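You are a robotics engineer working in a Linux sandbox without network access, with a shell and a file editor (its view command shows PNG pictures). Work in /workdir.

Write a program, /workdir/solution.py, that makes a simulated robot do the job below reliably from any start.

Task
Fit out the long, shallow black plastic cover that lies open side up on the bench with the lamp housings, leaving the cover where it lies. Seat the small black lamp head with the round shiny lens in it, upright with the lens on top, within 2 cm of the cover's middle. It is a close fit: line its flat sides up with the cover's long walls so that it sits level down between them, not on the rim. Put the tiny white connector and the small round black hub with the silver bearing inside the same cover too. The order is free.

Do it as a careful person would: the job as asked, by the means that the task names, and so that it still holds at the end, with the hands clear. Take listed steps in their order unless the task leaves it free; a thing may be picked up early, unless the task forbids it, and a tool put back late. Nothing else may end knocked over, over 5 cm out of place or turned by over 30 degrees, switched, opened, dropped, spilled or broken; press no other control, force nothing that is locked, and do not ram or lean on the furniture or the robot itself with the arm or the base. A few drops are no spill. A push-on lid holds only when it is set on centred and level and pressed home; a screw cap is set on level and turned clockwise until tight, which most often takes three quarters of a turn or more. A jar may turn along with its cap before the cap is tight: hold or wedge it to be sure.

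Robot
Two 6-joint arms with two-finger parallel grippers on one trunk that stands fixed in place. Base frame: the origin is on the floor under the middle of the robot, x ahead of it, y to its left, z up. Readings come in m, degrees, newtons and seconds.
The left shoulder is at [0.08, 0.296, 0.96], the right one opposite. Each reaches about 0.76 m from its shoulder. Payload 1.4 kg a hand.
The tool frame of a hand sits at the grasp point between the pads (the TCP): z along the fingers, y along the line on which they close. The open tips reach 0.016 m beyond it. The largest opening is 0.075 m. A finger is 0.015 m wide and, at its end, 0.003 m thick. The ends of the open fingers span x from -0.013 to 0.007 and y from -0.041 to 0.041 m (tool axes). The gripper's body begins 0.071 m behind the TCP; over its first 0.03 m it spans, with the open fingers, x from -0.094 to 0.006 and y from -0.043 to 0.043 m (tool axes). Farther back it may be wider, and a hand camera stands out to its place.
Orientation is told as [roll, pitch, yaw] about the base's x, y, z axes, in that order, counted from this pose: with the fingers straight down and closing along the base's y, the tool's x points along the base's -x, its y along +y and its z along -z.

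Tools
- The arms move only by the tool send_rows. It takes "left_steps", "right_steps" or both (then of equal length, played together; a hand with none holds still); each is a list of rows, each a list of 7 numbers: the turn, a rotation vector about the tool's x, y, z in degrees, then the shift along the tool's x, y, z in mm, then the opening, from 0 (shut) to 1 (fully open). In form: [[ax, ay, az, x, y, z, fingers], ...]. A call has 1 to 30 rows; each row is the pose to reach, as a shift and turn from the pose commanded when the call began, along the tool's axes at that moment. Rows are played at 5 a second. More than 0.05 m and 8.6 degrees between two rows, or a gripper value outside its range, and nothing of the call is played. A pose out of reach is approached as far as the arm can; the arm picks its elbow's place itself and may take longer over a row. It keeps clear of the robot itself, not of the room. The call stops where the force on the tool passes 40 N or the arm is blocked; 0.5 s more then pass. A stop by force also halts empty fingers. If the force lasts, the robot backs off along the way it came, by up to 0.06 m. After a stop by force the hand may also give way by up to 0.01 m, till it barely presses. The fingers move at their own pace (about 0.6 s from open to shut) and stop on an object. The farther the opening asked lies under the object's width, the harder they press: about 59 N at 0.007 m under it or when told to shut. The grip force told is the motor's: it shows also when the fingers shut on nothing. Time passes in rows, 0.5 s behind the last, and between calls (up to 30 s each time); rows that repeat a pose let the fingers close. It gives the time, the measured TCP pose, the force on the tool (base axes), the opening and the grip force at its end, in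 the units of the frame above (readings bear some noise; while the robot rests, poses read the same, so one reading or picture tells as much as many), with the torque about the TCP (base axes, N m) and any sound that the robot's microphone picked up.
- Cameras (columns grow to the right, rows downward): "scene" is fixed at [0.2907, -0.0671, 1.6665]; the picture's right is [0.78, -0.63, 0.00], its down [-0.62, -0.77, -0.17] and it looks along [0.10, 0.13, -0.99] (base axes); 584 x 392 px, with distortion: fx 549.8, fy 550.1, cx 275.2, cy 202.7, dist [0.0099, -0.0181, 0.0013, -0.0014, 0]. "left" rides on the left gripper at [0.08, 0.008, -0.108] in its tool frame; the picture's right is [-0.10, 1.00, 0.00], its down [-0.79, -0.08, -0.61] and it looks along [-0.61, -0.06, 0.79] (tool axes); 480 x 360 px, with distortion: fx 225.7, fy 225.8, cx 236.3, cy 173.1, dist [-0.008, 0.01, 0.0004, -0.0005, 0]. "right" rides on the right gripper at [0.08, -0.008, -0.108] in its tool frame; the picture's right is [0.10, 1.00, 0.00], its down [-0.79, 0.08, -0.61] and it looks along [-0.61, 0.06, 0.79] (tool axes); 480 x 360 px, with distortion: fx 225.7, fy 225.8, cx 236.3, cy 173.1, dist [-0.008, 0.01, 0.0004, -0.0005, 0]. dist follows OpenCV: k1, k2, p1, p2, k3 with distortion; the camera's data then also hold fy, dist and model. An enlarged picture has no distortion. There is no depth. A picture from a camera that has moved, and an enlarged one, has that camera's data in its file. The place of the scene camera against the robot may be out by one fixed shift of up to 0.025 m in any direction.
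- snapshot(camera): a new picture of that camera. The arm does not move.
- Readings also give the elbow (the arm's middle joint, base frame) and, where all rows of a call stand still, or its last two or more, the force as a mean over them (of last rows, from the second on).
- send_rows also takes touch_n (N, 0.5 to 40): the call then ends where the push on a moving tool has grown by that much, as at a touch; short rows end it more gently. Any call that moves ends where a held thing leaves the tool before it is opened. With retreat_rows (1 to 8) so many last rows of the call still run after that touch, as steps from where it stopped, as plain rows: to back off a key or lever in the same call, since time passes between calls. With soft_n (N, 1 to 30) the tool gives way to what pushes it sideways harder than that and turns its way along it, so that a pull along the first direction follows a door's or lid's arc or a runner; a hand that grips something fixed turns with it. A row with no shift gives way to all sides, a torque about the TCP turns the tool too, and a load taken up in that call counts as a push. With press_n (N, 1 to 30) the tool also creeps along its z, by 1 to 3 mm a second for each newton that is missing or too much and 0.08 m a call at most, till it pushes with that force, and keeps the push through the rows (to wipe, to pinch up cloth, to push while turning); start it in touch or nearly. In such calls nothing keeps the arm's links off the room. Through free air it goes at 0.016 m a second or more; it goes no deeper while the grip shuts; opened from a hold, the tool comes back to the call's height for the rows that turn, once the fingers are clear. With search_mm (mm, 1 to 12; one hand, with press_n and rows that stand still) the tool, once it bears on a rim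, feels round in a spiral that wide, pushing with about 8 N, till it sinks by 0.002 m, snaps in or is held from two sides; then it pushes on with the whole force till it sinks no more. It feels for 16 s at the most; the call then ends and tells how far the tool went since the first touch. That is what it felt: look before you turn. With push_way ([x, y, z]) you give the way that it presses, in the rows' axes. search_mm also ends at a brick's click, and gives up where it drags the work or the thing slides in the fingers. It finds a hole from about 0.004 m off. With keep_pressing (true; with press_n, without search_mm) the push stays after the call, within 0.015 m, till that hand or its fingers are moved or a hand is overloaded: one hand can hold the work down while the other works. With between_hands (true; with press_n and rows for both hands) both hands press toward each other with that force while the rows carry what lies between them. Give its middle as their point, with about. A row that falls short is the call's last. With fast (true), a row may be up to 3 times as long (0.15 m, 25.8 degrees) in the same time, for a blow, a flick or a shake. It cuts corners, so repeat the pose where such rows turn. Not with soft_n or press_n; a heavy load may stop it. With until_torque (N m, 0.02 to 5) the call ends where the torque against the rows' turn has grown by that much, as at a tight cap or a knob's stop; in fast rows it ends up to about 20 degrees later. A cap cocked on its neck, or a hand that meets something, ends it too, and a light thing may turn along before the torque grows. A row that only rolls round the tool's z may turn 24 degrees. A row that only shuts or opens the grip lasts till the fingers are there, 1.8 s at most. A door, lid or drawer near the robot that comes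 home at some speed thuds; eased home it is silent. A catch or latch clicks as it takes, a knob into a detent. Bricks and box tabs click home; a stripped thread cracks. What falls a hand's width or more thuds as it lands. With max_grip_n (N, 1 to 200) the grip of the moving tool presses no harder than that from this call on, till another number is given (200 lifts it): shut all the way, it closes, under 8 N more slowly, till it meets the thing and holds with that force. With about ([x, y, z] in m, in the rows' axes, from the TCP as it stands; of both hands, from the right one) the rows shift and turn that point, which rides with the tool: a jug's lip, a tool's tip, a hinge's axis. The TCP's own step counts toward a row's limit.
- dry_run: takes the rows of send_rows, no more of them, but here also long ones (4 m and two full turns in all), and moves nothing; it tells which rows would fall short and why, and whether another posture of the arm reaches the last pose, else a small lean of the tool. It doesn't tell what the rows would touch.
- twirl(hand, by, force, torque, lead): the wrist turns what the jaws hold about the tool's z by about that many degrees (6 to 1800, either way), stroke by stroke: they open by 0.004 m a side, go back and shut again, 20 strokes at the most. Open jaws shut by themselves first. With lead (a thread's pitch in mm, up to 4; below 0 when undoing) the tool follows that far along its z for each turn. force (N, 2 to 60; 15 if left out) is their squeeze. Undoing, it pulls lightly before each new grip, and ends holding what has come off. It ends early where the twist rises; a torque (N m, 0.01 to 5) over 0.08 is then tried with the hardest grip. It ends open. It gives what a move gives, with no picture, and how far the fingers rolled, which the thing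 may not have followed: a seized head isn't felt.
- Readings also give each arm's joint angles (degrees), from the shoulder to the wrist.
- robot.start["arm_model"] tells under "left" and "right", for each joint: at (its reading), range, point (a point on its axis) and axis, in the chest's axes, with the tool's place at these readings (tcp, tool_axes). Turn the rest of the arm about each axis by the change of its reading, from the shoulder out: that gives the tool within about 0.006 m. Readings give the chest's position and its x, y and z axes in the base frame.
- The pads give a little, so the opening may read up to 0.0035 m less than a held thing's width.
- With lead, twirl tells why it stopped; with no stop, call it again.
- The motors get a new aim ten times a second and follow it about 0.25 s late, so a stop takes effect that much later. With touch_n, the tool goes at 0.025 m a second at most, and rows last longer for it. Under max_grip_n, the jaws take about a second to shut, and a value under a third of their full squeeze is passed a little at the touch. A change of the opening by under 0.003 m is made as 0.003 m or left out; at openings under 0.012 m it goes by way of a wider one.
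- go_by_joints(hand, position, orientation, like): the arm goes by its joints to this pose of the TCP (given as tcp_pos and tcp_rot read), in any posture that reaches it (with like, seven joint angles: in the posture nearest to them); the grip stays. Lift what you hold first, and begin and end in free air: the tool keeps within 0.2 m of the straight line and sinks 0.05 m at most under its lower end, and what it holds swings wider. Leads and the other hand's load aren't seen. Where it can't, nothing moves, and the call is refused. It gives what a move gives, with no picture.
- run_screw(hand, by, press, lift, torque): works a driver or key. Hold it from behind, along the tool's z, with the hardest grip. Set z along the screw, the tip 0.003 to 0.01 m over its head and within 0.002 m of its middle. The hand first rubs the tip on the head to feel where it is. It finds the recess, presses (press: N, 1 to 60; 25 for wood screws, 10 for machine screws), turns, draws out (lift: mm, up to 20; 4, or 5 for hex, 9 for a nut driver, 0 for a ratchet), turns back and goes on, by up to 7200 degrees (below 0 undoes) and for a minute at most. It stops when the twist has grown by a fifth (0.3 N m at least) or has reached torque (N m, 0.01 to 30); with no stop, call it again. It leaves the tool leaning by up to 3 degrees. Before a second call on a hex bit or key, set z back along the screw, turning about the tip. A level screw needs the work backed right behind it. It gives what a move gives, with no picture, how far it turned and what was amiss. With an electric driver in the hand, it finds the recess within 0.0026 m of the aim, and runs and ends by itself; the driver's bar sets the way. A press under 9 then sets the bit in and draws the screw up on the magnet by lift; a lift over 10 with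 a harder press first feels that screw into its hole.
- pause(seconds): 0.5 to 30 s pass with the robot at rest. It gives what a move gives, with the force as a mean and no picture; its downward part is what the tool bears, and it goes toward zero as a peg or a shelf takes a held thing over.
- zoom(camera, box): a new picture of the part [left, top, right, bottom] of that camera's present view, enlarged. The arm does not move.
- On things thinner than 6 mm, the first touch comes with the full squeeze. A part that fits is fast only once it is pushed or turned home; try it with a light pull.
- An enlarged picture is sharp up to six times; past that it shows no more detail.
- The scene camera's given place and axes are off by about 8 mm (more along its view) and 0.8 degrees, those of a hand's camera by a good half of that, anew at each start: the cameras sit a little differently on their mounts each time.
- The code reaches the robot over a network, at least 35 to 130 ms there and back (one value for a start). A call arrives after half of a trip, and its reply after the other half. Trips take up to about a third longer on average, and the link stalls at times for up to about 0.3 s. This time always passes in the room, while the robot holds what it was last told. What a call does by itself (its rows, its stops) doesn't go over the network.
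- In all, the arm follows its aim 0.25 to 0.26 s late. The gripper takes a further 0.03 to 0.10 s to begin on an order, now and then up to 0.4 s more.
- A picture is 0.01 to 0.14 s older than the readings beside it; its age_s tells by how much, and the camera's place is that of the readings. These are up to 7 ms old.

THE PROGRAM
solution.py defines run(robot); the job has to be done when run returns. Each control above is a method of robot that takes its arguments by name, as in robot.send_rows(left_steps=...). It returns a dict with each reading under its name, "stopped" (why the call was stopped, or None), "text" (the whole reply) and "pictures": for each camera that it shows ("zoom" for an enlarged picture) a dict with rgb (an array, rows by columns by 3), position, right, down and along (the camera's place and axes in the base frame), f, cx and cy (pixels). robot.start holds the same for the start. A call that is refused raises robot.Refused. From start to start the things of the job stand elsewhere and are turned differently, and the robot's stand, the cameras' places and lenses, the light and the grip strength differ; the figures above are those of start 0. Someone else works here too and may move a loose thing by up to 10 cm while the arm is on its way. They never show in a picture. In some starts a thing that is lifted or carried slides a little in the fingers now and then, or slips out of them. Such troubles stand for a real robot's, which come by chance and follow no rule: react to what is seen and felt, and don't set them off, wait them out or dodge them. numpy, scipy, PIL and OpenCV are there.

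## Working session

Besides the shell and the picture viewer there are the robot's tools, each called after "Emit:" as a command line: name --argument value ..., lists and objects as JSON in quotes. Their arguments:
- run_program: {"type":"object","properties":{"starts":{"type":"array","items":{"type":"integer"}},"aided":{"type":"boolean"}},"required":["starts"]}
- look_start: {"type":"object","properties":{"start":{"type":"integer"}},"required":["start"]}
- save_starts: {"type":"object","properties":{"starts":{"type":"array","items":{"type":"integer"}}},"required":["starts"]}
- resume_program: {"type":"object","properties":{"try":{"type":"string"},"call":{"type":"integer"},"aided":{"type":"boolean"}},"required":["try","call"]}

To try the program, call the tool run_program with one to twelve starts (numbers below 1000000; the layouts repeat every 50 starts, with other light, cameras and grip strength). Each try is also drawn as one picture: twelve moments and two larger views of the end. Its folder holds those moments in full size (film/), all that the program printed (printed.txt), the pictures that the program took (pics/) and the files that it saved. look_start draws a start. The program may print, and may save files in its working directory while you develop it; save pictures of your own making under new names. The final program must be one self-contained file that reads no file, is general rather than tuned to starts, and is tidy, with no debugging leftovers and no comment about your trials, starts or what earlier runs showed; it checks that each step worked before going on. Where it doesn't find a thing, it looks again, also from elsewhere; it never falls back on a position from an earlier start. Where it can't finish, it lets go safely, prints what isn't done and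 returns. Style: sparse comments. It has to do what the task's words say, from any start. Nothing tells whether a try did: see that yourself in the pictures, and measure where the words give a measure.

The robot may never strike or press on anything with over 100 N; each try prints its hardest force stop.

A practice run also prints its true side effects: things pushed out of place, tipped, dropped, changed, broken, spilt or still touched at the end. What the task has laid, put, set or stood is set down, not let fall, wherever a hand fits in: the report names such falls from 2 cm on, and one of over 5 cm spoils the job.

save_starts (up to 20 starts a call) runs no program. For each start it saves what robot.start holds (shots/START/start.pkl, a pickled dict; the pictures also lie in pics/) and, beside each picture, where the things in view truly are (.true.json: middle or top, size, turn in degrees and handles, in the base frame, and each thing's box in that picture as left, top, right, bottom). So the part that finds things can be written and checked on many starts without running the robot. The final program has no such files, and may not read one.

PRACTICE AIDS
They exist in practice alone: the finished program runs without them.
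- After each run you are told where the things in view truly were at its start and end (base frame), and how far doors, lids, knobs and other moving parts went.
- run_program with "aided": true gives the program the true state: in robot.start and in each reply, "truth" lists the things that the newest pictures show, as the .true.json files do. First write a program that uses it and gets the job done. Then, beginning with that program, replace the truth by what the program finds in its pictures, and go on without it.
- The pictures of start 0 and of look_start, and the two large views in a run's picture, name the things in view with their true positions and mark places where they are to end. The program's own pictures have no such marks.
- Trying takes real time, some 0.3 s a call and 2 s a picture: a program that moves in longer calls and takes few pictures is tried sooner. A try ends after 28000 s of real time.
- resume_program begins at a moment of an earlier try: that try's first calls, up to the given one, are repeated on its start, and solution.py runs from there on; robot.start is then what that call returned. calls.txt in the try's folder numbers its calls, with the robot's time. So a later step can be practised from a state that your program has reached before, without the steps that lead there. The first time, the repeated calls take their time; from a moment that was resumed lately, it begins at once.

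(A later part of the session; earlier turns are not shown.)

```bash
cd /workdir; cat src/f_scene.py src/g_plan.py
```

```text
# ---------------------------------------------------------------- the scene

PARTS = ("connector", "hub", "lamp")
HEIGHT = {"connector": 6 * MM, "hub": 29 * MM, "lamp": 56 * MM}
ROUGHLY = {"cover": spread(yaw=2, across=3), "lamp": spread(yaw=10, across=2),
           "hub": spread(across=2), "connector": spread(yaw=12, across=1.5)}
NEARLY = {"cover": spread(yaw=0.7, across=1.5), "lamp": spread(yaw=2, across=2),
          "hub": spread(across=2), "connector": spread(yaw=3, across=1.5, height=1.5)}
CONVINCING = {"cover": 0.5, "lamp": 0.5, "hub": 0.42, "connector": 0.42}
LEVEL_IN_COVER = {"connector": FLOOR, "hub": RIB, "lamp": RIB}


def askew(name, tilt, height):
    """The uncertainty of a thing that may lie tilted, while the place of its top is known."""
    return recentred(spread(tilt=tilt, height=height), np.array([0, 0, -HEIGHT[name]]))


class Scene:
    """What lies where, in the scene camera's map."""

    def __init__(self, robot):
        self.robot, self.things, self.housings = robot, {}, Housings()
        self.bench = self.camera_rise = None

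    def shapes(self, but=None):
        return [(SHAPES[name], T) for name, T in self.things.items() if name != but]

    def in_cover(self, T):
        return inverse(self.things["cover"]) @ T

    def is_inside(self, T):
        return "cover" in self.things and np.all(abs(self.in_cover(T)[:2, 3]) < (95 * MM, 30 * MM))

    def is_done(self, name):
        if name not in self.things or not self.is_inside(self.things[name]):
            return False
        T = self.in_cover(self.things[name])
        x, y, z = T[:3, 3]
        if name == "lamp":
            lens = apply(T, (0, 0, HEIGHT[name]))
            square = abs(wrapped(yaw_of(T), np.pi / 2)) < 7 * DEG
            return abs(lens[0]) < 17 * MM and abs(lens[1]) < 9 * MM and z < 18 * MM and tilt_of(T) < 6 * DEG and square
        if name == "hub":
            return z < 21 * MM and (self.is_done("lamp") or not -39 * MM < x < 54 * MM)
        return z < 15 * MM and (self.is_done("lamp") or abs(y) > 11 * MM or not -34 * MM < x < 48 * MM)

    def leeway(self, name):
        """How far a thing may be from where it was last seen."""
        T = self.things[name]
        loose = name != "cover" and (tilt_of(T) > 4 * DEG or T[2, 3] > BENCH + 6 * MM)
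        return NEARLY[name] + askew(name, 2, 1.5) if loose else NEARLY[name]

    def find(self, view, name):
        """Looks for the thing all over the bench."""
        others = self.shapes(but=name)
        area = grown(self.bench.mat, 35 if name == "cover" else 15) & COARSE.seen(view, BENCH)
        for other in set(PARTS) & set(self.things) - {name, "connector"}:
            if name != "cover":
                area &= ~COARSE.project(view, view.silhouette(SHAPES[other], self.things[other]) > 0, BENCH + 5 * MM)
        found = []
        for T in guesses(view, name, area):
            cov, ray = ROUGHLY[name], np.r_[0, 0, 0, (T[:3, 3] - view.eye) / (view.eye[2] - BENCH)]
            if self.camera_rise is None:
                cov = cov + np.outer(ray, ray) * (20 * MM) ** 2
            elif name != "cover" and self.is_inside(T):
                T, cov = shifted(T, -ray[3:] * LEVEL_IN_COVER[name]), cov + askew(name, 10, 2)
            found.append(fit(view, name, T, cov, others))
        T, score = max(found, key=lambda item: item[1], default=(None, 0.0))
        return T if score > CONVINCING[name] else None

    def survey(self):
        view = mosaic(self.robot, "scene", 3)
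        if self.camera_rise is None:
            # The cover's known size tells how high the camera truly hangs.
            self.bench = Bench(view)
            cover = self.find(view, "cover")
            self.camera_rise = 0.0 if cover is None else BENCH - cover[2, 3]
            if cover is not None:
                self.things["cover"] = raised(cover, self.camera_rise)
        view.T = raised(view.T, self.camera_rise)
        self.bench = Bench(view)
        for name in ("cover", "lamp", "hub", "connector"):
            self.update(view, name)
        covered = sum((view.silhouette(*part) for part in self.shapes()), np.zeros(view.size[::-1], np.uint8))
        self.bench.leave_out(grown(COARSE.project(view, covered > 0, BENCH), 2))
        self.housings.add(view, self.bench, covered > 0)

    def update(self, view, name):
        if name in self.things:
            T, score = fit(view, name, self.things[name], self.leeway(name), self.shapes(but=name))
            if score > CONVINCING[name] + 0.05:
                self.things[name] = T
                return
        T = self.find(view, name)
        if T is not None:
            self.things[name] = T
        elif name in self.things and not (name in PARTS and self.is_done(name) and self.is_screened(view, name)):
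            del self.things[name]

    def is_screened(self, view, name):
        corners = apply(self.things[name], SHAPES[name].solids[-1])
        hidden = [shape.hides(T, corners, view.eye) for shape, T in self.shapes(but=name)]
        return np.any(hidden) or not view.shows(corners).all()


# ---------------------------------------------------------------- planning

Grip = namedtuple("Grip", "tips width opening release force")
GRIPS = {"lamp": Grip(26 * MM, 56 * MM, 75 * MM, 68 * MM, 40),
         "hub": Grip(12 * MM, 31 * MM, 52 * MM, 44 * MM, 30),
         "connector": Grip(0.0, 12 * MM, 32 * MM, 20 * MM, 20)}
Plan = namedtuple("Plan", "cost arm name hold onto spot via height")
FINGERTIP = np.array([6, 0, 16]) * MM
HOVER, OVER_RIM, OVER_LAMP = 100 * MM, 38 * MM, 74 * MM
FOOTPRINTS = {"lamp": [(oblong(28, 28, 4), 56 * MM)], "hub": [(circle(20), 8 * MM), (circle(15), 29 * MM)],
              "connector": [(oblong(9, 6), 6 * MM)]}
# Spots in the cover: x, y and height in mm, and how much is against each.
SPOTS = {"hub": [(-44, 9, 13, 0), (-44, -9, 13, 0), (60, 0, 17, 6)],
         "connector": [(x, y, z, (z > 3) * 2) for x in (-80, -68) for y in (-17, 17) for z in (3, 11)] + [(57, 0, 13, 2.5)]}


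def hand_balls(opening):
    """Balls (x, y, z, radius) in the tool frame that fill the fingers, the gripper and the camera."""
    finger = [(3, 1.5, 13, 2), (-6, 2, 12, 2), (2, 3, 0, 4), (-12, 3, 0, 4), (0, 5, -14, 6), (-22, 5, -14, 6),
              (-2, 8, -32, 9), (-40, 8, -32, 9), (-6, 12, -52, 13), (-35, 12, -52, 13), (-65, 12, -52, 13)]
    body = [(x, y, -92, 26) for x in (-20, -70) for y in (-40, 0, 40)]
    body += [(-44, 0, -130, 45), (-44, 0, -180, 62), (80, 0, -108, 22), (45, 0, -118, 20)]
    return np.array([(x, side * (y + opening / MM / 2), z, r) for x, y, z, r in finger for side in (-1, 1)] + body) * MM


def backed_off(arm, T, height):
    """Straight up until the fingers are clear, then also toward the shoulder."""
    azimuth, back = arm.azimuth_of(T), 0.5 * max(0.0, height - 45 * MM)
    return shifted(T, (-back * np.cos(azimuth), -back * np.sin(azimuth), height))


def grasp(name, T, heading, lean):
    heading = heading - yaw_of(T)
    tip = np.array([-3 * MM * np.cos(heading), -3 * MM * np.sin(heading), GRIPS[name].tips])
    return T @ tool_pose(tip, heading, lean) @ pose(position=-FINGERTIP)


def crowding(gap):
    return np.inf if gap < 1 * MM else 2 * (3 * MM / gap) ** 2


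class Planner:
    """Picks the hand, the grasp, the spot and the way for one part."""

    def __init__(self, scene, name):
        self.scene, self.name, self.grip = scene, name, GRIPS[name]
        cover = scene.things["cover"]
        walls = COARSE.outline(cover, oblong(99, 34, 20, 4)) & ~COARSE.outline(cover, oblong(96, 31, 17, 4))
        bosses = COARSE.outline(cover, circle(19, 60)) & ~COARSE.outline(cover, circle(16, 60))
        bosses |= COARSE.outline(cover, circle(4, -70))
        masks = [(walls, RIM), (bosses, RING), (COARSE.outline(cover, oblong(50, 0, x=-15)), RIB)]
        masks += [(grown(scene.housings.mask, 8), 0.21), (scene.bench.coloured, 21 * MM)]
        masks += [(COARSE.outline(T, outline), top + T[2, 3] - BENCH) for other, T in scene.things.items()
                  if other not in (name, "cover") for outline, top in FOOTPRINTS[other]]
        self.gaps = np.dstack([gaps_to(mask) for mask, _ in masks])
        self.tops = BENCH + np.array([top for _, top in masks])
        self.corners = np.insert(np.concatenate(SHAPES[name].solids), 3, 0, axis=1)

    def gap(self, balls, poses, with_cover=True):
        points = np.array([apply(T, balls[:, :3]) for T in poses])
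        across, above = COARSE.read(self.gaps, points), points[..., 2:] - self.tops
        gaps = np.where(across > 0, np.hypot(across, np.maximum(above, 0)), above)[..., 0 if with_cover else 3:].min(-1)
        gaps = np.where(balls[:, 3] > 15 * MM, np.minimum(gaps, points[..., 2] - BENCH), gaps)
        return (gaps - balls[:, 3]).min()

    def effort(self, arm, tool, opening):
        """The cost of bringing the hand to a pose and away from it."""
        way = [backed_off(arm, tool, height) for height in (0, 15 * MM, 45 * MM, HOVER)]
        hardest = arm.strain(tool)
        if hardest > 1.1:
            return np.inf
        way += [between(way[-1], arm.station(arm.azimuth_of(tool)), share) for share in (0.25, 0.5)]
        hardest = max(hardest, arm.strain(way[2]) - 0.2)
        camera = tool @ arm.mount
        rays = np.array([(u, v, 1) for u in np.linspace(-0.9, 0.9, 7) for v in (-0.7, -0.5, -0.3)]) @ camera[:3, :3].T
        ground = camera[:3, 3] + rays * (BENCH - camera[2, 3]) / np.minimum(rays[:, 2:], -0.01)
        blind = max(0.0, 1 - 2 * COARSE.read(self.scene.bench.usable, ground).mean())
        return 2 * hardest**2 + crowding(self.gap(hand_balls(opening), way)) + blind**2

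    def headings(self, arm, T, square):
        if square:
            return yaw_of(T) + np.arange(4) * np.pi / 2
        return arm.azimuth_of(T) + np.arange(-75, 76, 15) * DEG

    def pickups(self, arm, lean):
        T = self.scene.things[self.name]
        for k, heading in enumerate(self.headings(arm, T, self.name != "hub")):
            tool = grasp(self.name, T, heading, lean)
            endwise = self.name == "connector" and k % 2
            yield self.effort(arm, tool, self.grip.opening) + 1.5 * endwise, tool

    def seats(self):
        """Places in the cover, each with its cost."""
        scene = self.scene
        if self.name == "lamp":
            hub = scene.in_cover(scene.things["hub"])[0, 3] / MM if scene.is_done("hub") else -44
            spots = [(np.clip((hub + 60) / 2, 0, 11) if hub < 0 else 0, 0, RIB / MM, 0)]
        else:
            spots = SPOTS[self.name]
        return [(cost, scene.things["cover"] @ upright(x * MM, y * MM, 0, z * MM)) for x, y, z, cost in spots]

    def stopovers(self, arms):
        """Free places on the mat from which the cover is easier to reach."""
        inland, found = shrunk(self.scene.bench.mat, 20), []
        for x in np.arange(0.34, 0.56, 0.03):
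            for y in np.arange(-0.12, 0.2, 0.03):
                T = upright(x, y, 0)
                if COARSE.read(inland, T[:3, 3]) and distance(T, self.scene.things[self.name]) > 0.06:
                    hard = sum(arm.strain(grasp(self.name, T, arm.azimuth_of(T), 30 * DEG)) ** 2 for arm in arms)
                    near = crowding((self.gap(self.corners, [T]) - 15 * MM) / 5)
                    found.append((np.inf if self.scene.is_inside(T) else hard + near + distance(T, self.scene.things["cover"]), T))
        return sorted(found, key=lambda item: item[0])[:6]

    def landings(self, arm, lean, places, hold_of):
        for cost, T in places:
            for heading in self.headings(arm, T, self.name == "lamp"):
                tool = grasp(self.name, T, heading, lean)
                effort = self.effort(arm, tool, self.grip.release)
                if np.isfinite(effort):
                    snug = self.gap(self.corners, [tool @ hold_of], with_cover=False) + 4 * MM
                    yield cost + effort + crowding(snug), tool

    def way(self, arm, start, end, hold):
        """The cheapest way of carrying the part: its cost, a pose on the way, and the height."""
        sideways = np.cross(end[:3, 3] - start[:3, 3], (0, 0, 1)) / (distance(start, end) + 1e-6)
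        balls, options = hand_balls(self.grip.width), []
        for height in (OVER_RIM, OVER_LAMP):
            ends = [raised(T, BENCH + height - (T @ inverse(hold))[2, 3]) for T in (start, end)]
            for share, offset in [(0.5, 0)] + [(s, o) for s in (0.2, 0.5, 0.8) for o in (-0.12, -0.06, 0.06, 0.12)]:
                via = shifted(between(*ends, share), offset * sideways)
                tools = list(steps_along([ends[0], via, ends[1]], 20 * MM, 15 * DEG))
                loads = [T @ inverse(hold) for T in tools]
                gap = min(self.gap(balls, tools), self.gap(self.corners, loads))
                off_mat = 1 - COARSE.read(self.scene.bench.mat, [T[:3, 3] for T in loads]).mean()
                cost = crowding(gap / 2) + arm.strain(via) ** 2 + 3 * abs(offset) + 3 * off_mat + 2.5 * (height > OVER_RIM)
                options.append((cost, via @ inverse(hold), height))
        return min(options, key=lambda item: item[0])

    def best(self, arms, places, onto):
        thing, pairs = self.scene.things[self.name], []
        for arm in arms:
            for lean in np.arange(10, 56, 5) * DEG:
                effort, start = min(self.pickups(arm, lean), key=lambda item: item[0])
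                if np.isfinite(effort):
                    ends = sorted(self.landings(arm, lean, places, inverse(start) @ thing), key=lambda item: item[0])
                    pairs += [(effort + cost + ((lean / DEG - 22) / 22) ** 2, arm, start, end) for cost, end in ends[:2]]
        plans = []
        for cost, arm, start, end in sorted(pairs, key=lambda item: item[0])[:6]:
            if not plans or cost < min(plan.cost for plan in plans) - 0.4:
                hold = inverse(thing) @ start
                toil, via, height = self.way(arm, start, end, hold)
                spot = end @ inverse(hold)
                plans.append(Plan(cost + toil, arm, self.name, hold, onto, self.scene.in_cover(spot) if onto else spot, via, height))
        return min((plan for plan in plans if np.isfinite(plan.cost)), key=lambda plan: plan.cost, default=None)


def next_plan(scene, arms, names, relayed):
    """The first part that is easy to bring in; else the least hard step, perhaps only a stopover."""
    plans = []
    for name in names:
        planner = Planner(scene, name)
        plan = planner.best(arms, planner.seats(), "cover")
        if name not in relayed and (plan is None or plan.cost > 5):
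            relay = planner.best(arms, planner.stopovers(arms), None)
            plans += [relay._replace(cost=relay.cost + 3)] if relay else []
        plans += [plan] if plan else []
        if plans and min(plan.cost for plan in plans) < 6:
            break
    return min(plans, key=lambda plan: plan.cost, default=None)
```

```bash
cd /workdir; cat src/h_job.py src/z_debug.py; cat build.sh dev/lg.sh dev/pv.py dev/t3.py dev/lib.py
```

```text
# ---------------------------------------------------------------- the job

WALL_SIDE = 1


class Errand:
    """One part taken by one hand to one place."""

    def __init__(self, scene, plan):
        self.scene, self.plan, self.arm, self.name = scene, plan, plan.arm, plan.name
        self.grip, self.origin = GRIPS[plan.name], None

    def look(self, landmark=None):
        """Corrects the hand's pose, the load's seat in it and the landmark's place from one picture."""
        if self.arm.load and self.arm.opening < self.grip.width - 7 * MM:
            self.arm.load = None
            raise Setback(f"the {self.name} is not in the hand")
        view = self.arm.look(self.scene.bench, self.scene.shapes())
        if landmark and not self.sight(view, landmark):
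            raise Setback(f"the {landmark} is not where it was")
        if self.arm.load:
            self.check_load(view)

    def sight(self, view, name, unsure=0.0):
        T, own = self.scene.things[name], self.scene.leeway(name) + unsure
        both = own + recentred(view.doubt, T[:3, 3] - view.eye)
        near = view if name == "cover" else close_up(self.arm.robot, self.arm.hand, view, SHAPES[name], T, 20 * MM)
        seen, score = fit(near, name, T, both, self.arm.in_the_way() + self.scene.shapes(but=name))
        if score < CONVINCING[name]:
            return False
        # The surprise is shared between the thing and the camera, by how unsure each was.
        surprise = np.r_[turn_between(T, seen), seen[:3, 3] - T[:3, 3]]
        self.scene.things[name] = nudged(T, own @ np.linalg.solve(both, surprise))
        view.T = self.scene.things[name] @ inverse(seen) @ view.T
        self.arm.correct(view.T @ inverse(self.arm.mount))
        return True

    def check_load(self, view):
        arm, T = self.arm, self.arm.pose @ self.arm.grip
        axes = np.kron(np.eye(2), arm.pose[:3, :3])
        sliding = axes @ np.diag(np.square([0.3 * DEG, 3 * DEG, 0.3 * DEG, 2.5 * MM, 0.7 * MM, 2.5 * MM])) @ axes.T
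        near = close_up(arm.robot, arm.hand, view, SHAPES[self.name], T, 10 * MM)
        seen, score = fit(near, self.name, T, sliding, arm.in_the_way()[:1])
        if score > CONVINCING[self.name]:
            arm.grip = inverse(arm.pose) @ seen

    @property
    def point(self):
        """The point of the hand that has to get to the goal: the load's foot, or else the fingertips."""
        return self.arm.grip[:3, 3] if self.arm.load else FINGERTIP

    def miss(self, goal):
        return apply(goal(), self.point) - apply(self.arm.pose, self.point)

    def steer(self, goal, landmark, within, pace=SLOW):
        """Moves to a goal that each look may change, until the hand is there."""
        for attempt in range(6):
            miss, askew = self.miss(goal), np.linalg.norm(turn_between(goal(), self.arm.pose))
            if np.hypot(*miss[:2]) > 5 * MM or abs(miss[2]) > 4 * MM or askew > 2.5 * DEG:
                self.arm.follow([goal()], pace)
            elif np.hypot(*miss[:2]) > within * (1 + attempt / 5):
                self.arm.trim(self.point, miss)
            else:
                return
            self.look(landmark)
        if np.hypot(*self.miss(goal)[:2]) > 2 * within or abs(self.miss(goal)[2]) > 8 * MM:
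            raise Setback(f"the {self.arm.hand} hand does not get to its place")

    def sink(self, goal, landmark):
        """Lowers the hand to a goal at which it rests on something. Tells how far above it stays."""
        for push in (1.5 * MM, 4 * MM):
            self.arm.follow([shifted(self.arm.pose, self.miss(goal) - (0, 0, push))], GENTLE, free=False)
            self.look(landmark)
            if self.miss(goal)[2] > -1.5 * MM:
                break
        return -self.miss(goal)[2]

    def pick_up(self):
        arm, name = self.arm, self.name

        def goal(height=0.0):
            return lambda: backed_off(arm, self.scene.things[name] @ self.plan.hold, height)

        arm.swing_to(arm.azimuth_of(goal()()))
        arm.set_jaws(self.grip.opening)
        self.look()
        arm.follow([goal(HOVER)()], BRISK)
        self.look(name)
        self.steer(goal(HEIGHT[name] - self.grip.tips + 14 * MM), name, 2.5 * MM)
        if self.grip.tips:
            self.steer(goal(), name, 2.5 * MM)
        elif self.sink(goal(), name) > 4 * MM:
            raise Setback(f"the fingers do not get down to the {name}")
        arm.set_jaws(0, max_grip_n=self.grip.force)
        arm.load, arm.grip = name, inverse(arm.pose) @ self.scene.things[name]
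        arm.grip[1, 3] = 0
        self.origin = self.scene.things.pop(name)
        self.look()

    def at_height(self, T, height):
        return raised(T, BENCH + height - T[2, 3])

    def carry(self, start, end):
        """Lifts the load clear and brings it over the end, watching it on the way."""
        path = [self.at_height(T, self.plan.height) for T in (start, self.plan.via, end)]
        for T in [path[0], *steps_along(path, 70 * MM, 35 * DEG)]:
            self.arm.follow([T @ inverse(self.arm.grip)])
            self.look()

    def set_down(self, spot, landmark):
        arm = self.arm
        # On the narrow rib the lamp head would tip, unless it rests against one of the long walls.
        to_wall = WALL_SIDE * 6 * MM if landmark and self.name == "lamp" else 0.0

        def goal(height=0.0, sideways=0.0):
            aside = sideways * self.scene.things["cover"][:3, 1]
            return lambda: shifted(raised(spot(), height), aside) @ inverse(arm.grip)

        self.look(landmark)
        for _ in range(3):
            self.steer(goal(BENCH + RIM + 7 * MM - spot()[2, 3]), landmark, 1.2 * MM)
            arm.follow([shifted(arm.pose, self.miss(goal(4 * MM)))], GENTLE, free=False)
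            self.look(landmark)
            if self.miss(goal(4 * MM))[2] < -4 * MM:
                continue
            if to_wall or np.hypot(*self.miss(goal())[:2]) > 1.5 * MM:
                arm.trim(self.point, self.miss(goal(0, to_wall)))
                self.look(landmark)
            if self.sink(goal(0, to_wall * 0.8), landmark) < 3.5 * MM:
                return self.let_go()
        raise Setback(f"the {self.name} does not go down into its place")

    def let_go(self):
        arm = self.arm
        self.scene.things[self.name] = arm.pose @ arm.grip
        arm.load = None
        arm.set_jaws(self.grip.release)

    def run(self):
        plan, things = self.plan, self.scene.things

        def spot():
            return things[plan.onto] @ plan.spot if plan.onto else plan.spot

        self.pick_up()
        self.carry(self.origin, spot())
        self.set_down(spot, plan.onto)

    def give_up(self):
        """Takes a part that is still in the hand back to where it came from."""
        try:
            if self.arm.load:
                self.carry(self.arm.pose @ self.arm.grip, self.origin)
                self.set_down(lambda: self.origin, None)
        except Setback as setback:
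            print(setback)
            if self.arm.load:
                self.let_go()

    def withdraw(self):
        arm = self.arm
        if arm.pose[2, 3] < BENCH + 0.1:
            arm.follow([backed_off(arm, arm.pose, height) for height in (45 * MM, 70 * MM)])
            if self.name in self.scene.things and self.origin is not None:
                self.sight(arm.look(self.scene.bench, self.scene.shapes()), self.name, spread(tilt=12, across=3, height=3))
        arm.park()


class Job:
    def __init__(self, robot):
        self.scene, self.arms = Scene(robot), [Arm(robot, hand) for hand in SIDE]
        self.relayed = set()

    def left_to_do(self):
        return [name for name in PARTS if not self.scene.is_done(name)]

    def look_round(self, arm, azimuths):
        """Sees the housings, and whatever the scene camera missed, from above the bench."""
        scene = self.scene
        for azimuth in azimuths:
            arm.swing_to(azimuth * DEG * -SIDE[arm.hand])
            view = arm.look(scene.bench, scene.shapes())
            scene.housings.add(view, scene.bench, arm.hidden_in(view, scene.shapes()))
        arm.park()

    def prepare(self):
        for arm in self.arms:
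            arm.park()
            arm.calibrate()
        self.scene.survey()
        for arm in self.arms:
            self.look_round(arm, (10, 40))

    def take_step(self):
        names = [name for name in self.left_to_do() if name in self.scene.things]
        plan = next_plan(self.scene, self.arms, names, self.relayed) if "cover" in self.scene.things else None
        if plan is None:
            return False
        errand = Errand(self.scene, plan)
        try:
            errand.run()
            if not plan.onto:
                self.relayed.add(plan.name)
        except Setback as setback:
            print(setback)
            errand.give_up()
        errand.withdraw()
        self.scene.survey()
        return True


def run(robot):
    job = Job(robot)
    job.prepare()
    for _ in range(7):
        if not job.left_to_do() or not job.take_step():
            break
    print("not done: " + ", ".join(job.left_to_do()) if job.left_to_do() else "done")


# ================================================================ DEBUG (not in the final program)
import pickle, time, traceback
np.set_printoptions(suppress=True, precision=1, linewidth=200)
_LOG = open("log.txt", "w"); _PICS = []; _STATE = {"t": 0, "truth": {}}
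_NAMES = {'black yoke cover': 'cover', 'lamp head': 'lamp', 'red-dot spindle hub': 'hub', 'dropped connector': 'connector', 'insulating tape': 'tape'}
def log(*a):
    _LOG.write("%6.1f " % _STATE["t"] + " ".join(str(x) for x in a) + "\n"); _LOG.flush()
def ps(T):
    return "%s r%s" % (T[:3, 3] * 1000 - [0, 0, 750], Rotation.from_matrix(T[:3, :3]).as_euler("xyz", degrees=True))
def ts(T):
    return "%s r%s" % (T[:3, 3] * 1000 - [0, 0, 750], np.degrees(angles_of(T)))
def _keep(view, items, label):
    im = (255 * (np.clip(view.rgb[:, :, ::-1], 0, 255) / 255.) ** 0.7).astype(np.uint8).copy()
    _PICS.append(dict(label=label, jpg=cv2.imencode(".jpg", np.clip(view.rgb[:, :, ::-1], 0, 255).astype(np.uint8), [1, 95])[1], f=view.f, centre=view.centre, T=view.T, doubt=view.doubt, times=view.times, items=items))
    return len(_PICS) - 1
class _Robot:
    def __init__(s, r): s._r = r
    def __getattr__(s, n):
        f = getattr(s._r, n)
        if not callable(f) or n == "Refused": return f
        def g(**k):
            r = f(**k)
            _STATE["t"] = r.get("t", _STATE["t"]); _STATE["last"] = r; _STATE["calls"] = _STATE.get("calls", 0) + 1
            for t in r.get("truth", []) or []:
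                if t["name"] in _NAMES: _STATE["truth"][_NAMES[t["name"]]] = t
            if r.get("stopped"): log("STOPPED", r["stopped"])
            if r.get("sound") or r.get("sounds"): log("SOUND", r.get("sound"), r.get("sounds"))
            return r
        return g
def _tr(name):
    t = _STATE["truth"].get(name)
    if t is None: return ""
    c = _STATE["truth"].get("cover"); rel = ""
    if c and name != "cover":
        p = apply(inverse(upright(*c["centre"][:2], c["yaw"] * DEG)), t["centre"]) * 1000
        if abs(p[0]) < 110 and abs(p[1]) < 45: rel = " rel %s" % p
    return "| true %s yaw %s tilt %s z %s%s" % (np.array(t["centre"][:2]) * 1000, t["yaw"], t["tilt"], np.array(t["foot_top_z"]) * 1000 - 750, rel)
def _wrap(owner, name, after):
    f = owner[name] if isinstance(owner, dict) else getattr(owner, name)
    def g(*a, **k):
        r = f(*a, **k); after(r, *a, **k); return r
    if isinstance(owner, dict): owner[name] = g
    else: setattr(owner, name, g)
def _after_fit(r, view, name, T, cov, others=()):
    if _STATE.get("finding"):
        _STATE["finding"].append(round(float(r[1]), 2)); return
    k = _keep(view, [(name, T, r[0], cov)], "%s %.2f" % (name, r[1])) if view.times == 1 else -1
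    if k >= 0: _PICS[k]["others"] = [(sh.solids, W) for sh, W in others]
    log("   fit #%d %s %.2f %s moved %s %s" % (k, name, r[1], ps(r[0]), (r[0][:3, 3] - T[:3, 3]) * 1000, _tr(name)))
_wrap(globals(), "fit", _after_fit)
_find = Scene.find
def _dfind(s, view, name, *a, **k):
    _STATE["finding"] = [0]; r = _find(s, view, name, *a, **k)
    log("  find", name, sorted(_STATE["finding"])[::-1][:7], None if r is None else ps(r), _tr(name)); _STATE["finding"] = None
    return r
Scene.find = _dfind
_wrap(globals(), "mosaic", lambda r, *a: log("mosaic #%d" % _keep(r, [], "mosaic")))
_locate = locate
def locate(view, bench, hidden):
    before = view.T; ok = _locate(view, bench, hidden)
    k = -1 if ok else _keep(view, [], "locate failed")
    log("  locate", ok, k, "shift", (view.T[:3, 3] - before[:3, 3]) * 1000, "turn", np.degrees(turn_between(before, view.T)), "sd", np.sqrt(np.diag(view.doubt)) / [DEG, DEG, DEG, MM, MM, MM])
    return ok
def _after_follow(r, arm, path, *a, **k):
    log(" move #%d" % _STATE["calls"], arm.hand[0], ts(path[-1]), "miss", (arm.pose[:3, 3] - path[-1][:3, 3]) * 1000, np.degrees(turn_between(path[-1], arm.pose)), "open %.1f" % (arm.opening * 1000), "F", _STATE["last"].get(arm.hand + "_wrist_force"))
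_wrap(Arm, "follow", _after_follow)
_wrap(Arm, "trim", lambda r, arm, p, sh: log(" trim", sh * 1000))
_wrap(Arm, "set_jaws", lambda r, arm, o, **k: log(" jaws", o, arm.opening, _STATE["last"].get(arm.hand + "_finger_force")))
_wrap(Arm, "calibrate", lambda r, arm: log("calibrate", arm.hand, r, arm.mount[:3, 3] * 1000))
_wrap(Errand, "sink", lambda r, *a: log(" sink short %.1f" % (r * 1000)))
_wrap(Errand, "check_load", lambda r, e, v: log("   grip", e.arm.grip[:3, 3] * 1000, "in cover", ps(raised(e.scene.in_cover(e.arm.pose @ e.arm.grip), 0.75))))
def _after_survey(r, s):
    log("survey", {n: bool(s.is_done(n)) for n in PARTS}, "rise", s.camera_rise)
    for n, T in s.things.items(): log("   ", n, ps(T), ps(raised(s.in_cover(T), 0.75)) if "cover" in s.things else "", _tr(n))
_wrap(Scene, "survey", _after_survey)
def _after_plan(p, scene, arms, *a):
    if p is None: return log("NO PLAN")
    G = scene.things[p.name] @ p.hold
    log("PLAN", p.name, p.arm.hand, "cost %.1f" % p.cost, ts(G), p.onto, p.spot[:3, 3] * 1000, "height", p.height, "via", p.via[:2, 3])
    _STATE.setdefault("maps", []).append(dict(things=dict(scene.things), housings=np.packbits(scene.housings.mask), mat=np.packbits(scene.bench.mat), usable=np.packbits(scene.bench.usable), coloured=np.packbits(scene.bench.coloured)))
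_wrap(globals(), "next_plan", _after_plan)
_print = print
def print(*a):
    log("PRINT", *a); _print("%.0f" % _STATE["t"], *a)
_run = run
def run(robot):
    t0 = time.time()
    try:
        _run(_Robot(robot))
    except Exception:
        log(traceback.format_exc()); _print(traceback.format_exc()[-600:])
    finally:
        log("real", time.time() - t0, "calls", _STATE.get("calls"))
        pickle.dump(dict(pics=_PICS, maps=_STATE.get("maps")), open("log.pkl", "wb"))
#!/bin/bash
cd /workdir
if [ "$1" = final ]; then cat src/[a-y]_*.py > solution.py; else cat src/[a-z]_*.py > solution.py; fi
python -m py_compile solution.py && wc -l solution.py
#!/bin/bash
# usage: lg.sh run t0 t1 [grep -v pattern]
awk -v a=$2 -v b=$3 '$1>=a && $1<=b' /workdir/runs/$1/log.txt | grep -v "${4:-locate True}" | sed 's/  */ /g; s/\[ /[/g; s/ \]/]/g; s/connector/con/' | cut -c1-190
from lib import *
def load(run): return pickle.load(open(f'/workdir/runs/{run}/log.pkl','rb'))
def view_of(p):
    v=View(cv2.imdecode(p['jpg'],1)[:,:,::-1],p['f'],p['centre'],p['T'],p['times']);v.doubt=p['doubt'];return v
def draw(p,sc=1,gamma=.6):
    v=view_of(p);items=[]
    for name,T0,T,cov in p['items']:
        items.append((light_outline(v,SHAPES[name],T) if name=='connector' else SHAPES[name],T))
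    return show(v,items,gamma,sc*480/v.size[0])
if __name__=='__main__':
    P=load(sys.argv[1])['pics'];ix=[int(a) for a in sys.argv[2:]]
    sc=1 if len(ix)>2 else 1.8
    mont([draw(P[i],sc) for i in ix],'/workdir/v/m1.png',min(len(ix),3),1,['%d %s'%(i,P[i]['label']) for i in ix])
from lib import *
class Rb: pass
def fake(s):
    TR=truth(s);r=Rb();r.start=pickle.load(open(f'../shots/{s}/start.pkl','rb'))
    sc=Scene(r);w=View.of(r.start['pictures']['scene']);v=stitched(w,[],3)
    b=Bench(v);sc.bench=b
    for n in('cover','lamp','hub','connector'): sc.things[n]=upright(*TR[n]['centre'][:2],TR[n]['yaw']*DEG)
    b.coloured=COARSE.outline(upright(*TR['tape']['centre'][:2],0),circle(35)) if 'tape' in TR else b.coloured&False
    for h in TR['housings']: sc.housings.blue|=COARSE.outline(upright(*h['centre'][:2],h['yaw']*DEG),oblong(h['size'][0]*500,h['size'][1]*500))
    b.usable=b.mat
    return sc,[Arm(r,'left'),Arm(r,'right')]
if __name__=='__main__':
  for s in [int(a) for a in sys.argv[1:]] or range(40):
    sc,arms=fake(s);o='%2d'%s;t0=time.time();rel=set()
    for k in range(6):
        todo=[n for n in PARTS if not sc.is_done(n)]
        if not todo: break
        p=next_plan(sc,arms,todo,rel)
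        if p is None: o+=' | NONE '+str(todo);break
        if not p.onto: rel.add(p.name)
        G=sc.things[p.name]@p.hold
        sc.things[p.name]=sc.things['cover']@p.spot if p.onto else p.spot
        E=sc.things[p.name]@p.hold
        o+=' | %s %s %.1f L%d s%.1f/%.1f %s%s'%(p.name[:3],p.arm.hand[0],p.cost,round(-angles_of(G)[1]/DEG),p.arm.strain(G),p.arm.strain(E),np.round(p.spot[:3,3]*1000).astype(int) if p.onto else 'RELAY',' HIGH' if p.height>OVER_RIM else '')
    print(o,'t%.0f'%(time.time()-t0),flush=True)
import glob,sys,pickle,time
sys.path.append('/workdir')
exec(''.join(open(f).read() for f in sorted(glob.glob('/workdir/src/[a-y]_*.py'))),globals())
from truth import truth
from mont import mont
np.set_printoptions(suppress=True,precision=2,linewidth=160)
def scene_view(path):
    L=pickle.load(open(path,'rb'))
    return stitched(View.of(L[0]['pic']),[View.of(l['pic']) for l in L if l['tag']=='tile'],3)
def show(v,items=(),gamma=0.6,sc=1):
    im=(255*(np.clip(v.rgb[:,:,::-1],0,255)/255.)**gamma).astype(np.uint8).copy()
    if sc!=1: im=cv2.resize(im,None,fx=sc,fy=sc,interpolation=cv2.INTER_CUBIC)
    for sh,T in items:
        if T is None or not len(sh.edges): continue
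        for a,b in (v.project(apply(T,sh.edges[visible_edges(v,sh,T)]))+.5)*sc-.5:
            for t in (0,.5): cv2.circle(im,tuple(((a+(b-a)*t)*8).astype(int)),6,(0,0,255),-1,cv2.LINE_AA,3)
    return im
LOGS={0:'005',3:'005',5:'005',8:'006',11:'006'}
```

View /workdir/start0/pics/000_scene.png

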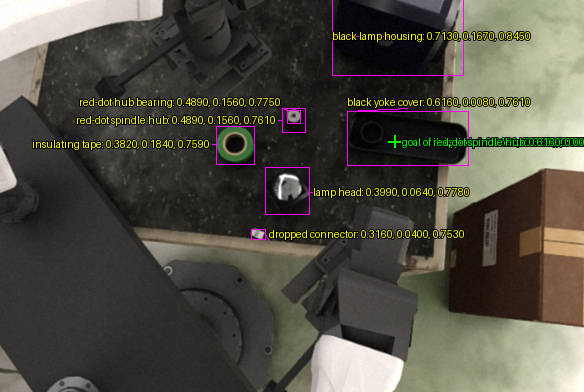

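```bash
cd /workdir; ls; ls runs; ls runs/010_start1; cat shots/0/pics/*scene*.true.json | head -120; grep -n "PRINT\|PLAN\|STOPPED\|SOUND\|real" runs/010_start*/log.txt | cut -c1-220
```

```text
__pycache__
build.sh
dev
kin.py
mont.py
pics
runs
shots
solution.py
src
start0
v
003_start3
004_start0
005_start0
005_start3
005_start5
006_start11
006_start8
007_start8
008_start18
008_start8
009_start3
009_start8
010_start1
010_start18
010_start3
010_start8
calls.txt
film
film.png
log.pkl
log.txt
pics
printed.txt
solution.py
{"time_s": 0.0, "things": [{"name": "lamp head", "centre": [0.399, 0.064, 0.778], "size": [0.056, 0.056, 0.056], "yaw": -99.0, "tilt": 0, "foot_top_z": [0.75, 0.806], "box": [265, 167, 309, 214]}, {"name": "black yoke cover", "centre": [0.616, 0.008, 0.761], "size": [0.2, 0.07, 0.022], "yaw": 133.0, "tilt": 0, "foot_top_z": [0.75, 0.772], "box": [347, 111, 468, 165]}, {"name": "dropped connector", "centre": [0.316, 0.04, 0.753], "size": [0.018, 0.012, 0.006], "yaw": 118.0, "tilt": 0, "foot_top_z": [0.75, 0.756], "box": [251, 229, 265, 239]}, {"name": "red-dot spindle hub", "centre": [0.489, 0.156, 0.761], "size": [0.04, 0.04, 0.022], "yaw": 139.0, "tilt": 0, "foot_top_z": [0.75, 0.772], "box": [282, 108, 305, 132]}, {"name": "insulating tape", "centre": [0.382, 0.184, 0.759], "size": [0.062, 0.062, 0.019], "yaw": 45.0, "tilt": 0, "foot_top_z": [0.75, 0.769], "box": [216, 126, 254, 164]}, {"name": "red-dot hub bearing", "centre": [0.489, 0.156, 0.775], "moves": "slides", "axis": [0.0, 0.0, -1.0], "now": 0.0, "shut_open": [0.0, 0.007], "box": [287, 110, 300, 123]}, {"name": "black lamp housing", "centre": [0.713, 0.167, 0.845], "size": [0.105, 0.182, 0.19], "yaw": 31.0, "tilt": 0, "foot_top_z": [0.75, 0.94], "box": [332, -5, 463, 75]}, {"name": "black lamp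 housing", "centre": [0.63, 0.564, 0.845], "size": [0.105, 0.182, 0.19], "yaw": 55.0, "tilt": 0, "foot_top_z": [0.75, 0.94]}]}runs/010_start1/log.txt:32:  58.8 PLAN connector right cost 2.3 [ 465.4 -170.3   17.1] r[  0.  -20.  -55.2] cover [-68.  17.   3.] height 0.038 via [ 0.5 -0.1]
runs/010_start1/log.txt:42:  74.6 PRINT the connector is not where it was
runs/010_start1/log.txt:56:  84.5 PLAN connector right cost 1.9 [ 424.6 -108.3   17.1] r[  0.  -20.  105.9] cover [-68.  17.   3.] height 0.038 via [ 0.5 -0.1]
runs/010_start1/log.txt:172: 153.1 PRINT the connector does not go down into its place
runs/010_start1/log.txt:232: 188.7 PLAN connector right cost 2.1 [ 426.2 -116.4   16.5] r[ -0.5 -32.9 107.1] cover [-68. -17.   3.] height 0.038 via [ 0.5 -0.1]
runs/010_start1/log.txt:362: 262.0 PRINT the connector does not go down into its place
runs/010_start1/log.txt:430: 300.6 PLAN connector right cost 2.1 [ 428.  -120.2   16.9] r[ -0.6 -26.8 107.8] cover [-68. -17.   3.] height 0.038 via [ 0.5 -0.1]
runs/010_start1/log.txt:535: 361.2 PRINT the right hand does not get to its place
runs/010_start1/log.txt:599: 398.2 PLAN connector right cost 2.2 [ 429.8 -125.8   16.1] r[ -0.1 -27.2 107.6] cover [-68. -17.   3.] height 0.038 via [ 0.5 -0.1]
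runs/010_start1/log.txt:713: 470.4 PLAN hub left cost 1.3 [514.8 184.9  28.1] r[  0.  -40.  -44.7] cover [-44.   9.  13.] height 0.038 via [0.5 0. ]
runs/010_start1/log.txt:798: 519.8 PRINT the left hand does not get to its place
runs/010_start1/log.txt:895: 568.8 PLAN hub left cost 1.3 [506.5 186.6  27.9] r[ -0.8 -40.2 -13.8] cover [-44.   9.  13.] height 0.038 via [0.5 0. ]
runs/010_start1/log.txt:942: 604.1 PRINT the cover is not where it was
runs/010_start1/log.txt:1015: 640.6 PRINT the hub does not go down into its place
runs/010_start1/log.txt:1033: 651.5 PRINT not done: lamp
runs/010_start1/log.txt:1034: 651.5 real 841.345005273819 calls 774
runs/010_start18/log.txt:32:  59.4 PLAN connector right cost 2.2 [362.6 -59.9  16.9] r[ -0. -30.   5.] cover [-68. -17.   3.] height 0.038 via [ 0.4 -0.1]
runs/010_start18/log.txt:42:  75.4 PRINT the connector is not where it was
runs/010_start18/log.txt:56:  84.9 PLAN connector right cost 1.7 [442.2 -27.   16.9] r[ -0.  -30.   13.7] cover [-68. -17.   3.] height 0.038 via [ 0.5 -0.1]
runs/010_start18/log.txt:165: 145.5 PRINT the connector does not go down into its place
runs/010_start18/log.txt:213: 172.9 PLAN connector right cost 1.8 [437.9 -27.   16.2] r[ -1.6 -30.4  15.3] cover [-68. -17.   3.] height 0.038 via [ 0.5 -0.1]
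runs/010_start18/log.txt:297: 225.8 PRINT the connector does not go down into its place
runs/010_start18/log.txt:349: 254.9 PLAN connector right cost 1.8 [433.6 -27.5  15.3] r[ -2.8 -30.   15.9] cover [-68. -17.   3.] height 0.038 via [ 0.5 -0.1]
runs/010_start18/log.txt:449: 313.0 PRINT the connector does not go down into its place
runs/010_start18/log.txt:502: 342.4 PLAN connector right cost 1.8 [426.8 -29.4  17. ] r[  0.  -25.   37.1] cover [-68.  17.   3.] height 0.038 via [ 0.4 -0.1]
runs/010_start18/log.txt:509: 358.6 PRINT the connector is not where it was
runs/010_start18/log.txt:522: 366.0 PLAN connector right cost 1.8 [425.6 -30.3  16.9] r[ -0.  -30.   36.9] cover [-68. -17.   3.] height 0.038 via [ 0.4 -0.1]
runs/010_start18/log.txt:529: 381.9 PRINT the connector is not where it was
runs/010_start18/log.txt:542: 389.4 PLAN connector right cost 1.8 [426.8 -29.4  17. ] r[  0.  -25.   36.8] cover [-68.  17.   3.] height 0.038 via [ 0.4 -0.1]
runs/010_start18/log.txt:549: 405.0 PRINT the connector is not where it was
runs/010_start18/log.txt:562: 412.5 PRINT not done: connector, hub, lamp
runs/010_start18/log.txt:563: 412.5 real 526.646546125412 calls 430
runs/010_start3/log.txt:32:  58.2 PLAN connector right cost 1.7 [ 368.2 -102.3   17.1] r[  0.  -20.  -15.4] cover [-68. -17.   3.] height 0.038 via [ 0.4 -0.1]
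runs/010_start3/log.txt:132: 110.2 PRINT the right hand does not get to its place
runs/010_start3/log.txt:189: 139.5 PLAN connector right cost 1.8 [ 358.9 -104.7   17. ] r[  0.  -25.  -17.3] cover [-68. -17.   3.] height 0.038 via [ 0.4 -0.1]
runs/010_start3/log.txt:209: 162.7 PRINT the fingers do not get down to the connector
runs/010_start3/log.txt:223: 172.1 PLAN connector right cost 1.8 [ 358.9 -104.7   17. ] r[  0.  -25.  -17.9] cover [-68. -17.   3.] height 0.038 via [ 0.4 -0.1]
runs/010_start3/log.txt:240: 194.1 PRINT the fingers do not get down to the connector
runs/010_start3/log.txt:254: 203.5 PLAN connector right cost 1.8 [ 358.8 -104.7   17. ] r[  0.  -25.  -18.4] cover [-68. -17.   3.] height 0.038 via [ 0.4 -0.1]
runs/010_start3/log.txt:274: 227.4 PRINT the fingers do not get down to the connector
runs/010_start3/log.txt:288: 236.9 PLAN connector right cost 1.8 [ 358.9 -104.8   17. ] r[  0.  -25.  -17.2] cover [-68. -17.   3.] height 0.038 via [ 0.4 -0.1]
runs/010_start3/log.txt:305: 259.5 PRINT the fingers do not get down to the connector
runs/010_start3/log.txt:319: 268.9 PLAN connector right cost 1.8 [ 358.9 -104.7   17. ] r[ -0.  -25.  -17.8] cover [-68. -17.   3.] height 0.038 via [ 0.4 -0.1]
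runs/010_start3/log.txt:336: 289.6 PRINT the fingers do not get down to the connector
runs/010_start3/log.txt:350: 299.0 PLAN connector right cost 1.8 [ 360.3 -105.1   17.1] r[  0.  -20.  -17.4] cover [-68. -17.   3.] height 0.038 via [ 0.4 -0.1]
runs/010_start3/log.txt:360: 316.8 PRINT the connector is not where it was
runs/010_start3/log.txt:374: 326.4 PRINT not done: connector, hub, lamp
runs/010_start3/log.txt:375: 326.4 real 388.7253363132477 calls 320
runs/010_start8/log.txt:32:  57.9 PLAN connector right cost 2.1 [399.4 -41.6  17. ] r[  0.  -15.  -12.8] cover [-68. -17.   3.] height 0.038 via [ 0.4 -0.1]
runs/010_start8/log.txt:134: 112.8 PRINT the connector does not go down into its place
runs/010_start8/log.txt:198: 146.1 PLAN connector right cost 2.4 [395.7 -41.   16.1] r[ -0.9  -7.4 -12.6] cover [-68. -17.   3.] height 0.038 via [ 0.4 -0.1]
runs/010_start8/log.txt:285: 197.0 PRINT the connector does not go down into its place
runs/010_start8/log.txt:360: 231.7 PRINT the connector does not go down into its place
runs/010_start8/log.txt:376: 244.1 PLAN connector right cost 2.4 [395.9 -43.6  21.5] r[  4. -14. -13.] cover [-68. -17.   3.] height 0.038 via [ 0.4 -0.1]
runs/010_start8/log.txt:386: 260.7 PRINT the connector is not where it was
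runs/010_start8/log.txt:400: 270.2 PLAN connector right cost 2.1 [454.8  36.2  16.9] r[  0.  -30.  -32.1] cover [-68.  17.   3.] height 0.038 via [ 0.5 -0. ]
runs/010_start8/log.txt:482: 323.3 PRINT the connector does not go down into its place
runs/010_start8/log.txt:530: 345.1 PRINT the right hand does not get to its place
runs/010_start8/log.txt:546: 358.0 PLAN connector right cost 1.8 [455.6  34.   47.9] r[  0.9 -32.6 -32.9] cover [-68.  17.   3.] height 0.038 via [ 0.5 -0. ]
runs/010_start8/log.txt:553: 373.9 PRINT the connector is not where it was
runs/010_start8/log.txt:565: 383.0 PLAN connector right cost 1.7 [455.4  33.9  47.8] r[  1.7 -33.2 -33.4] cover [-68.  17.   3.] height 0.038 via [ 0.5 -0. ]
runs/010_start8/log.txt:572: 399.0 PRINT the connector is not where it was
runs/010_start8/log.txt:584: 408.1 PLAN connector right cost 1.7 [455.3  33.8  47.7] r[  2.1 -33.6 -33.7] cover [-68.  17.   3.] height 0.038 via [ 0.5 -0. ]
runs/010_start8/log.txt:591: 424.2 PRINT the connector is not where it was
runs/010_start8/log.txt:603: 433.3 PRINT not done: connector, hub, lamp
runs/010_start8/log.txt:604: 433.3 real 531.7385497093201 calls 472
```

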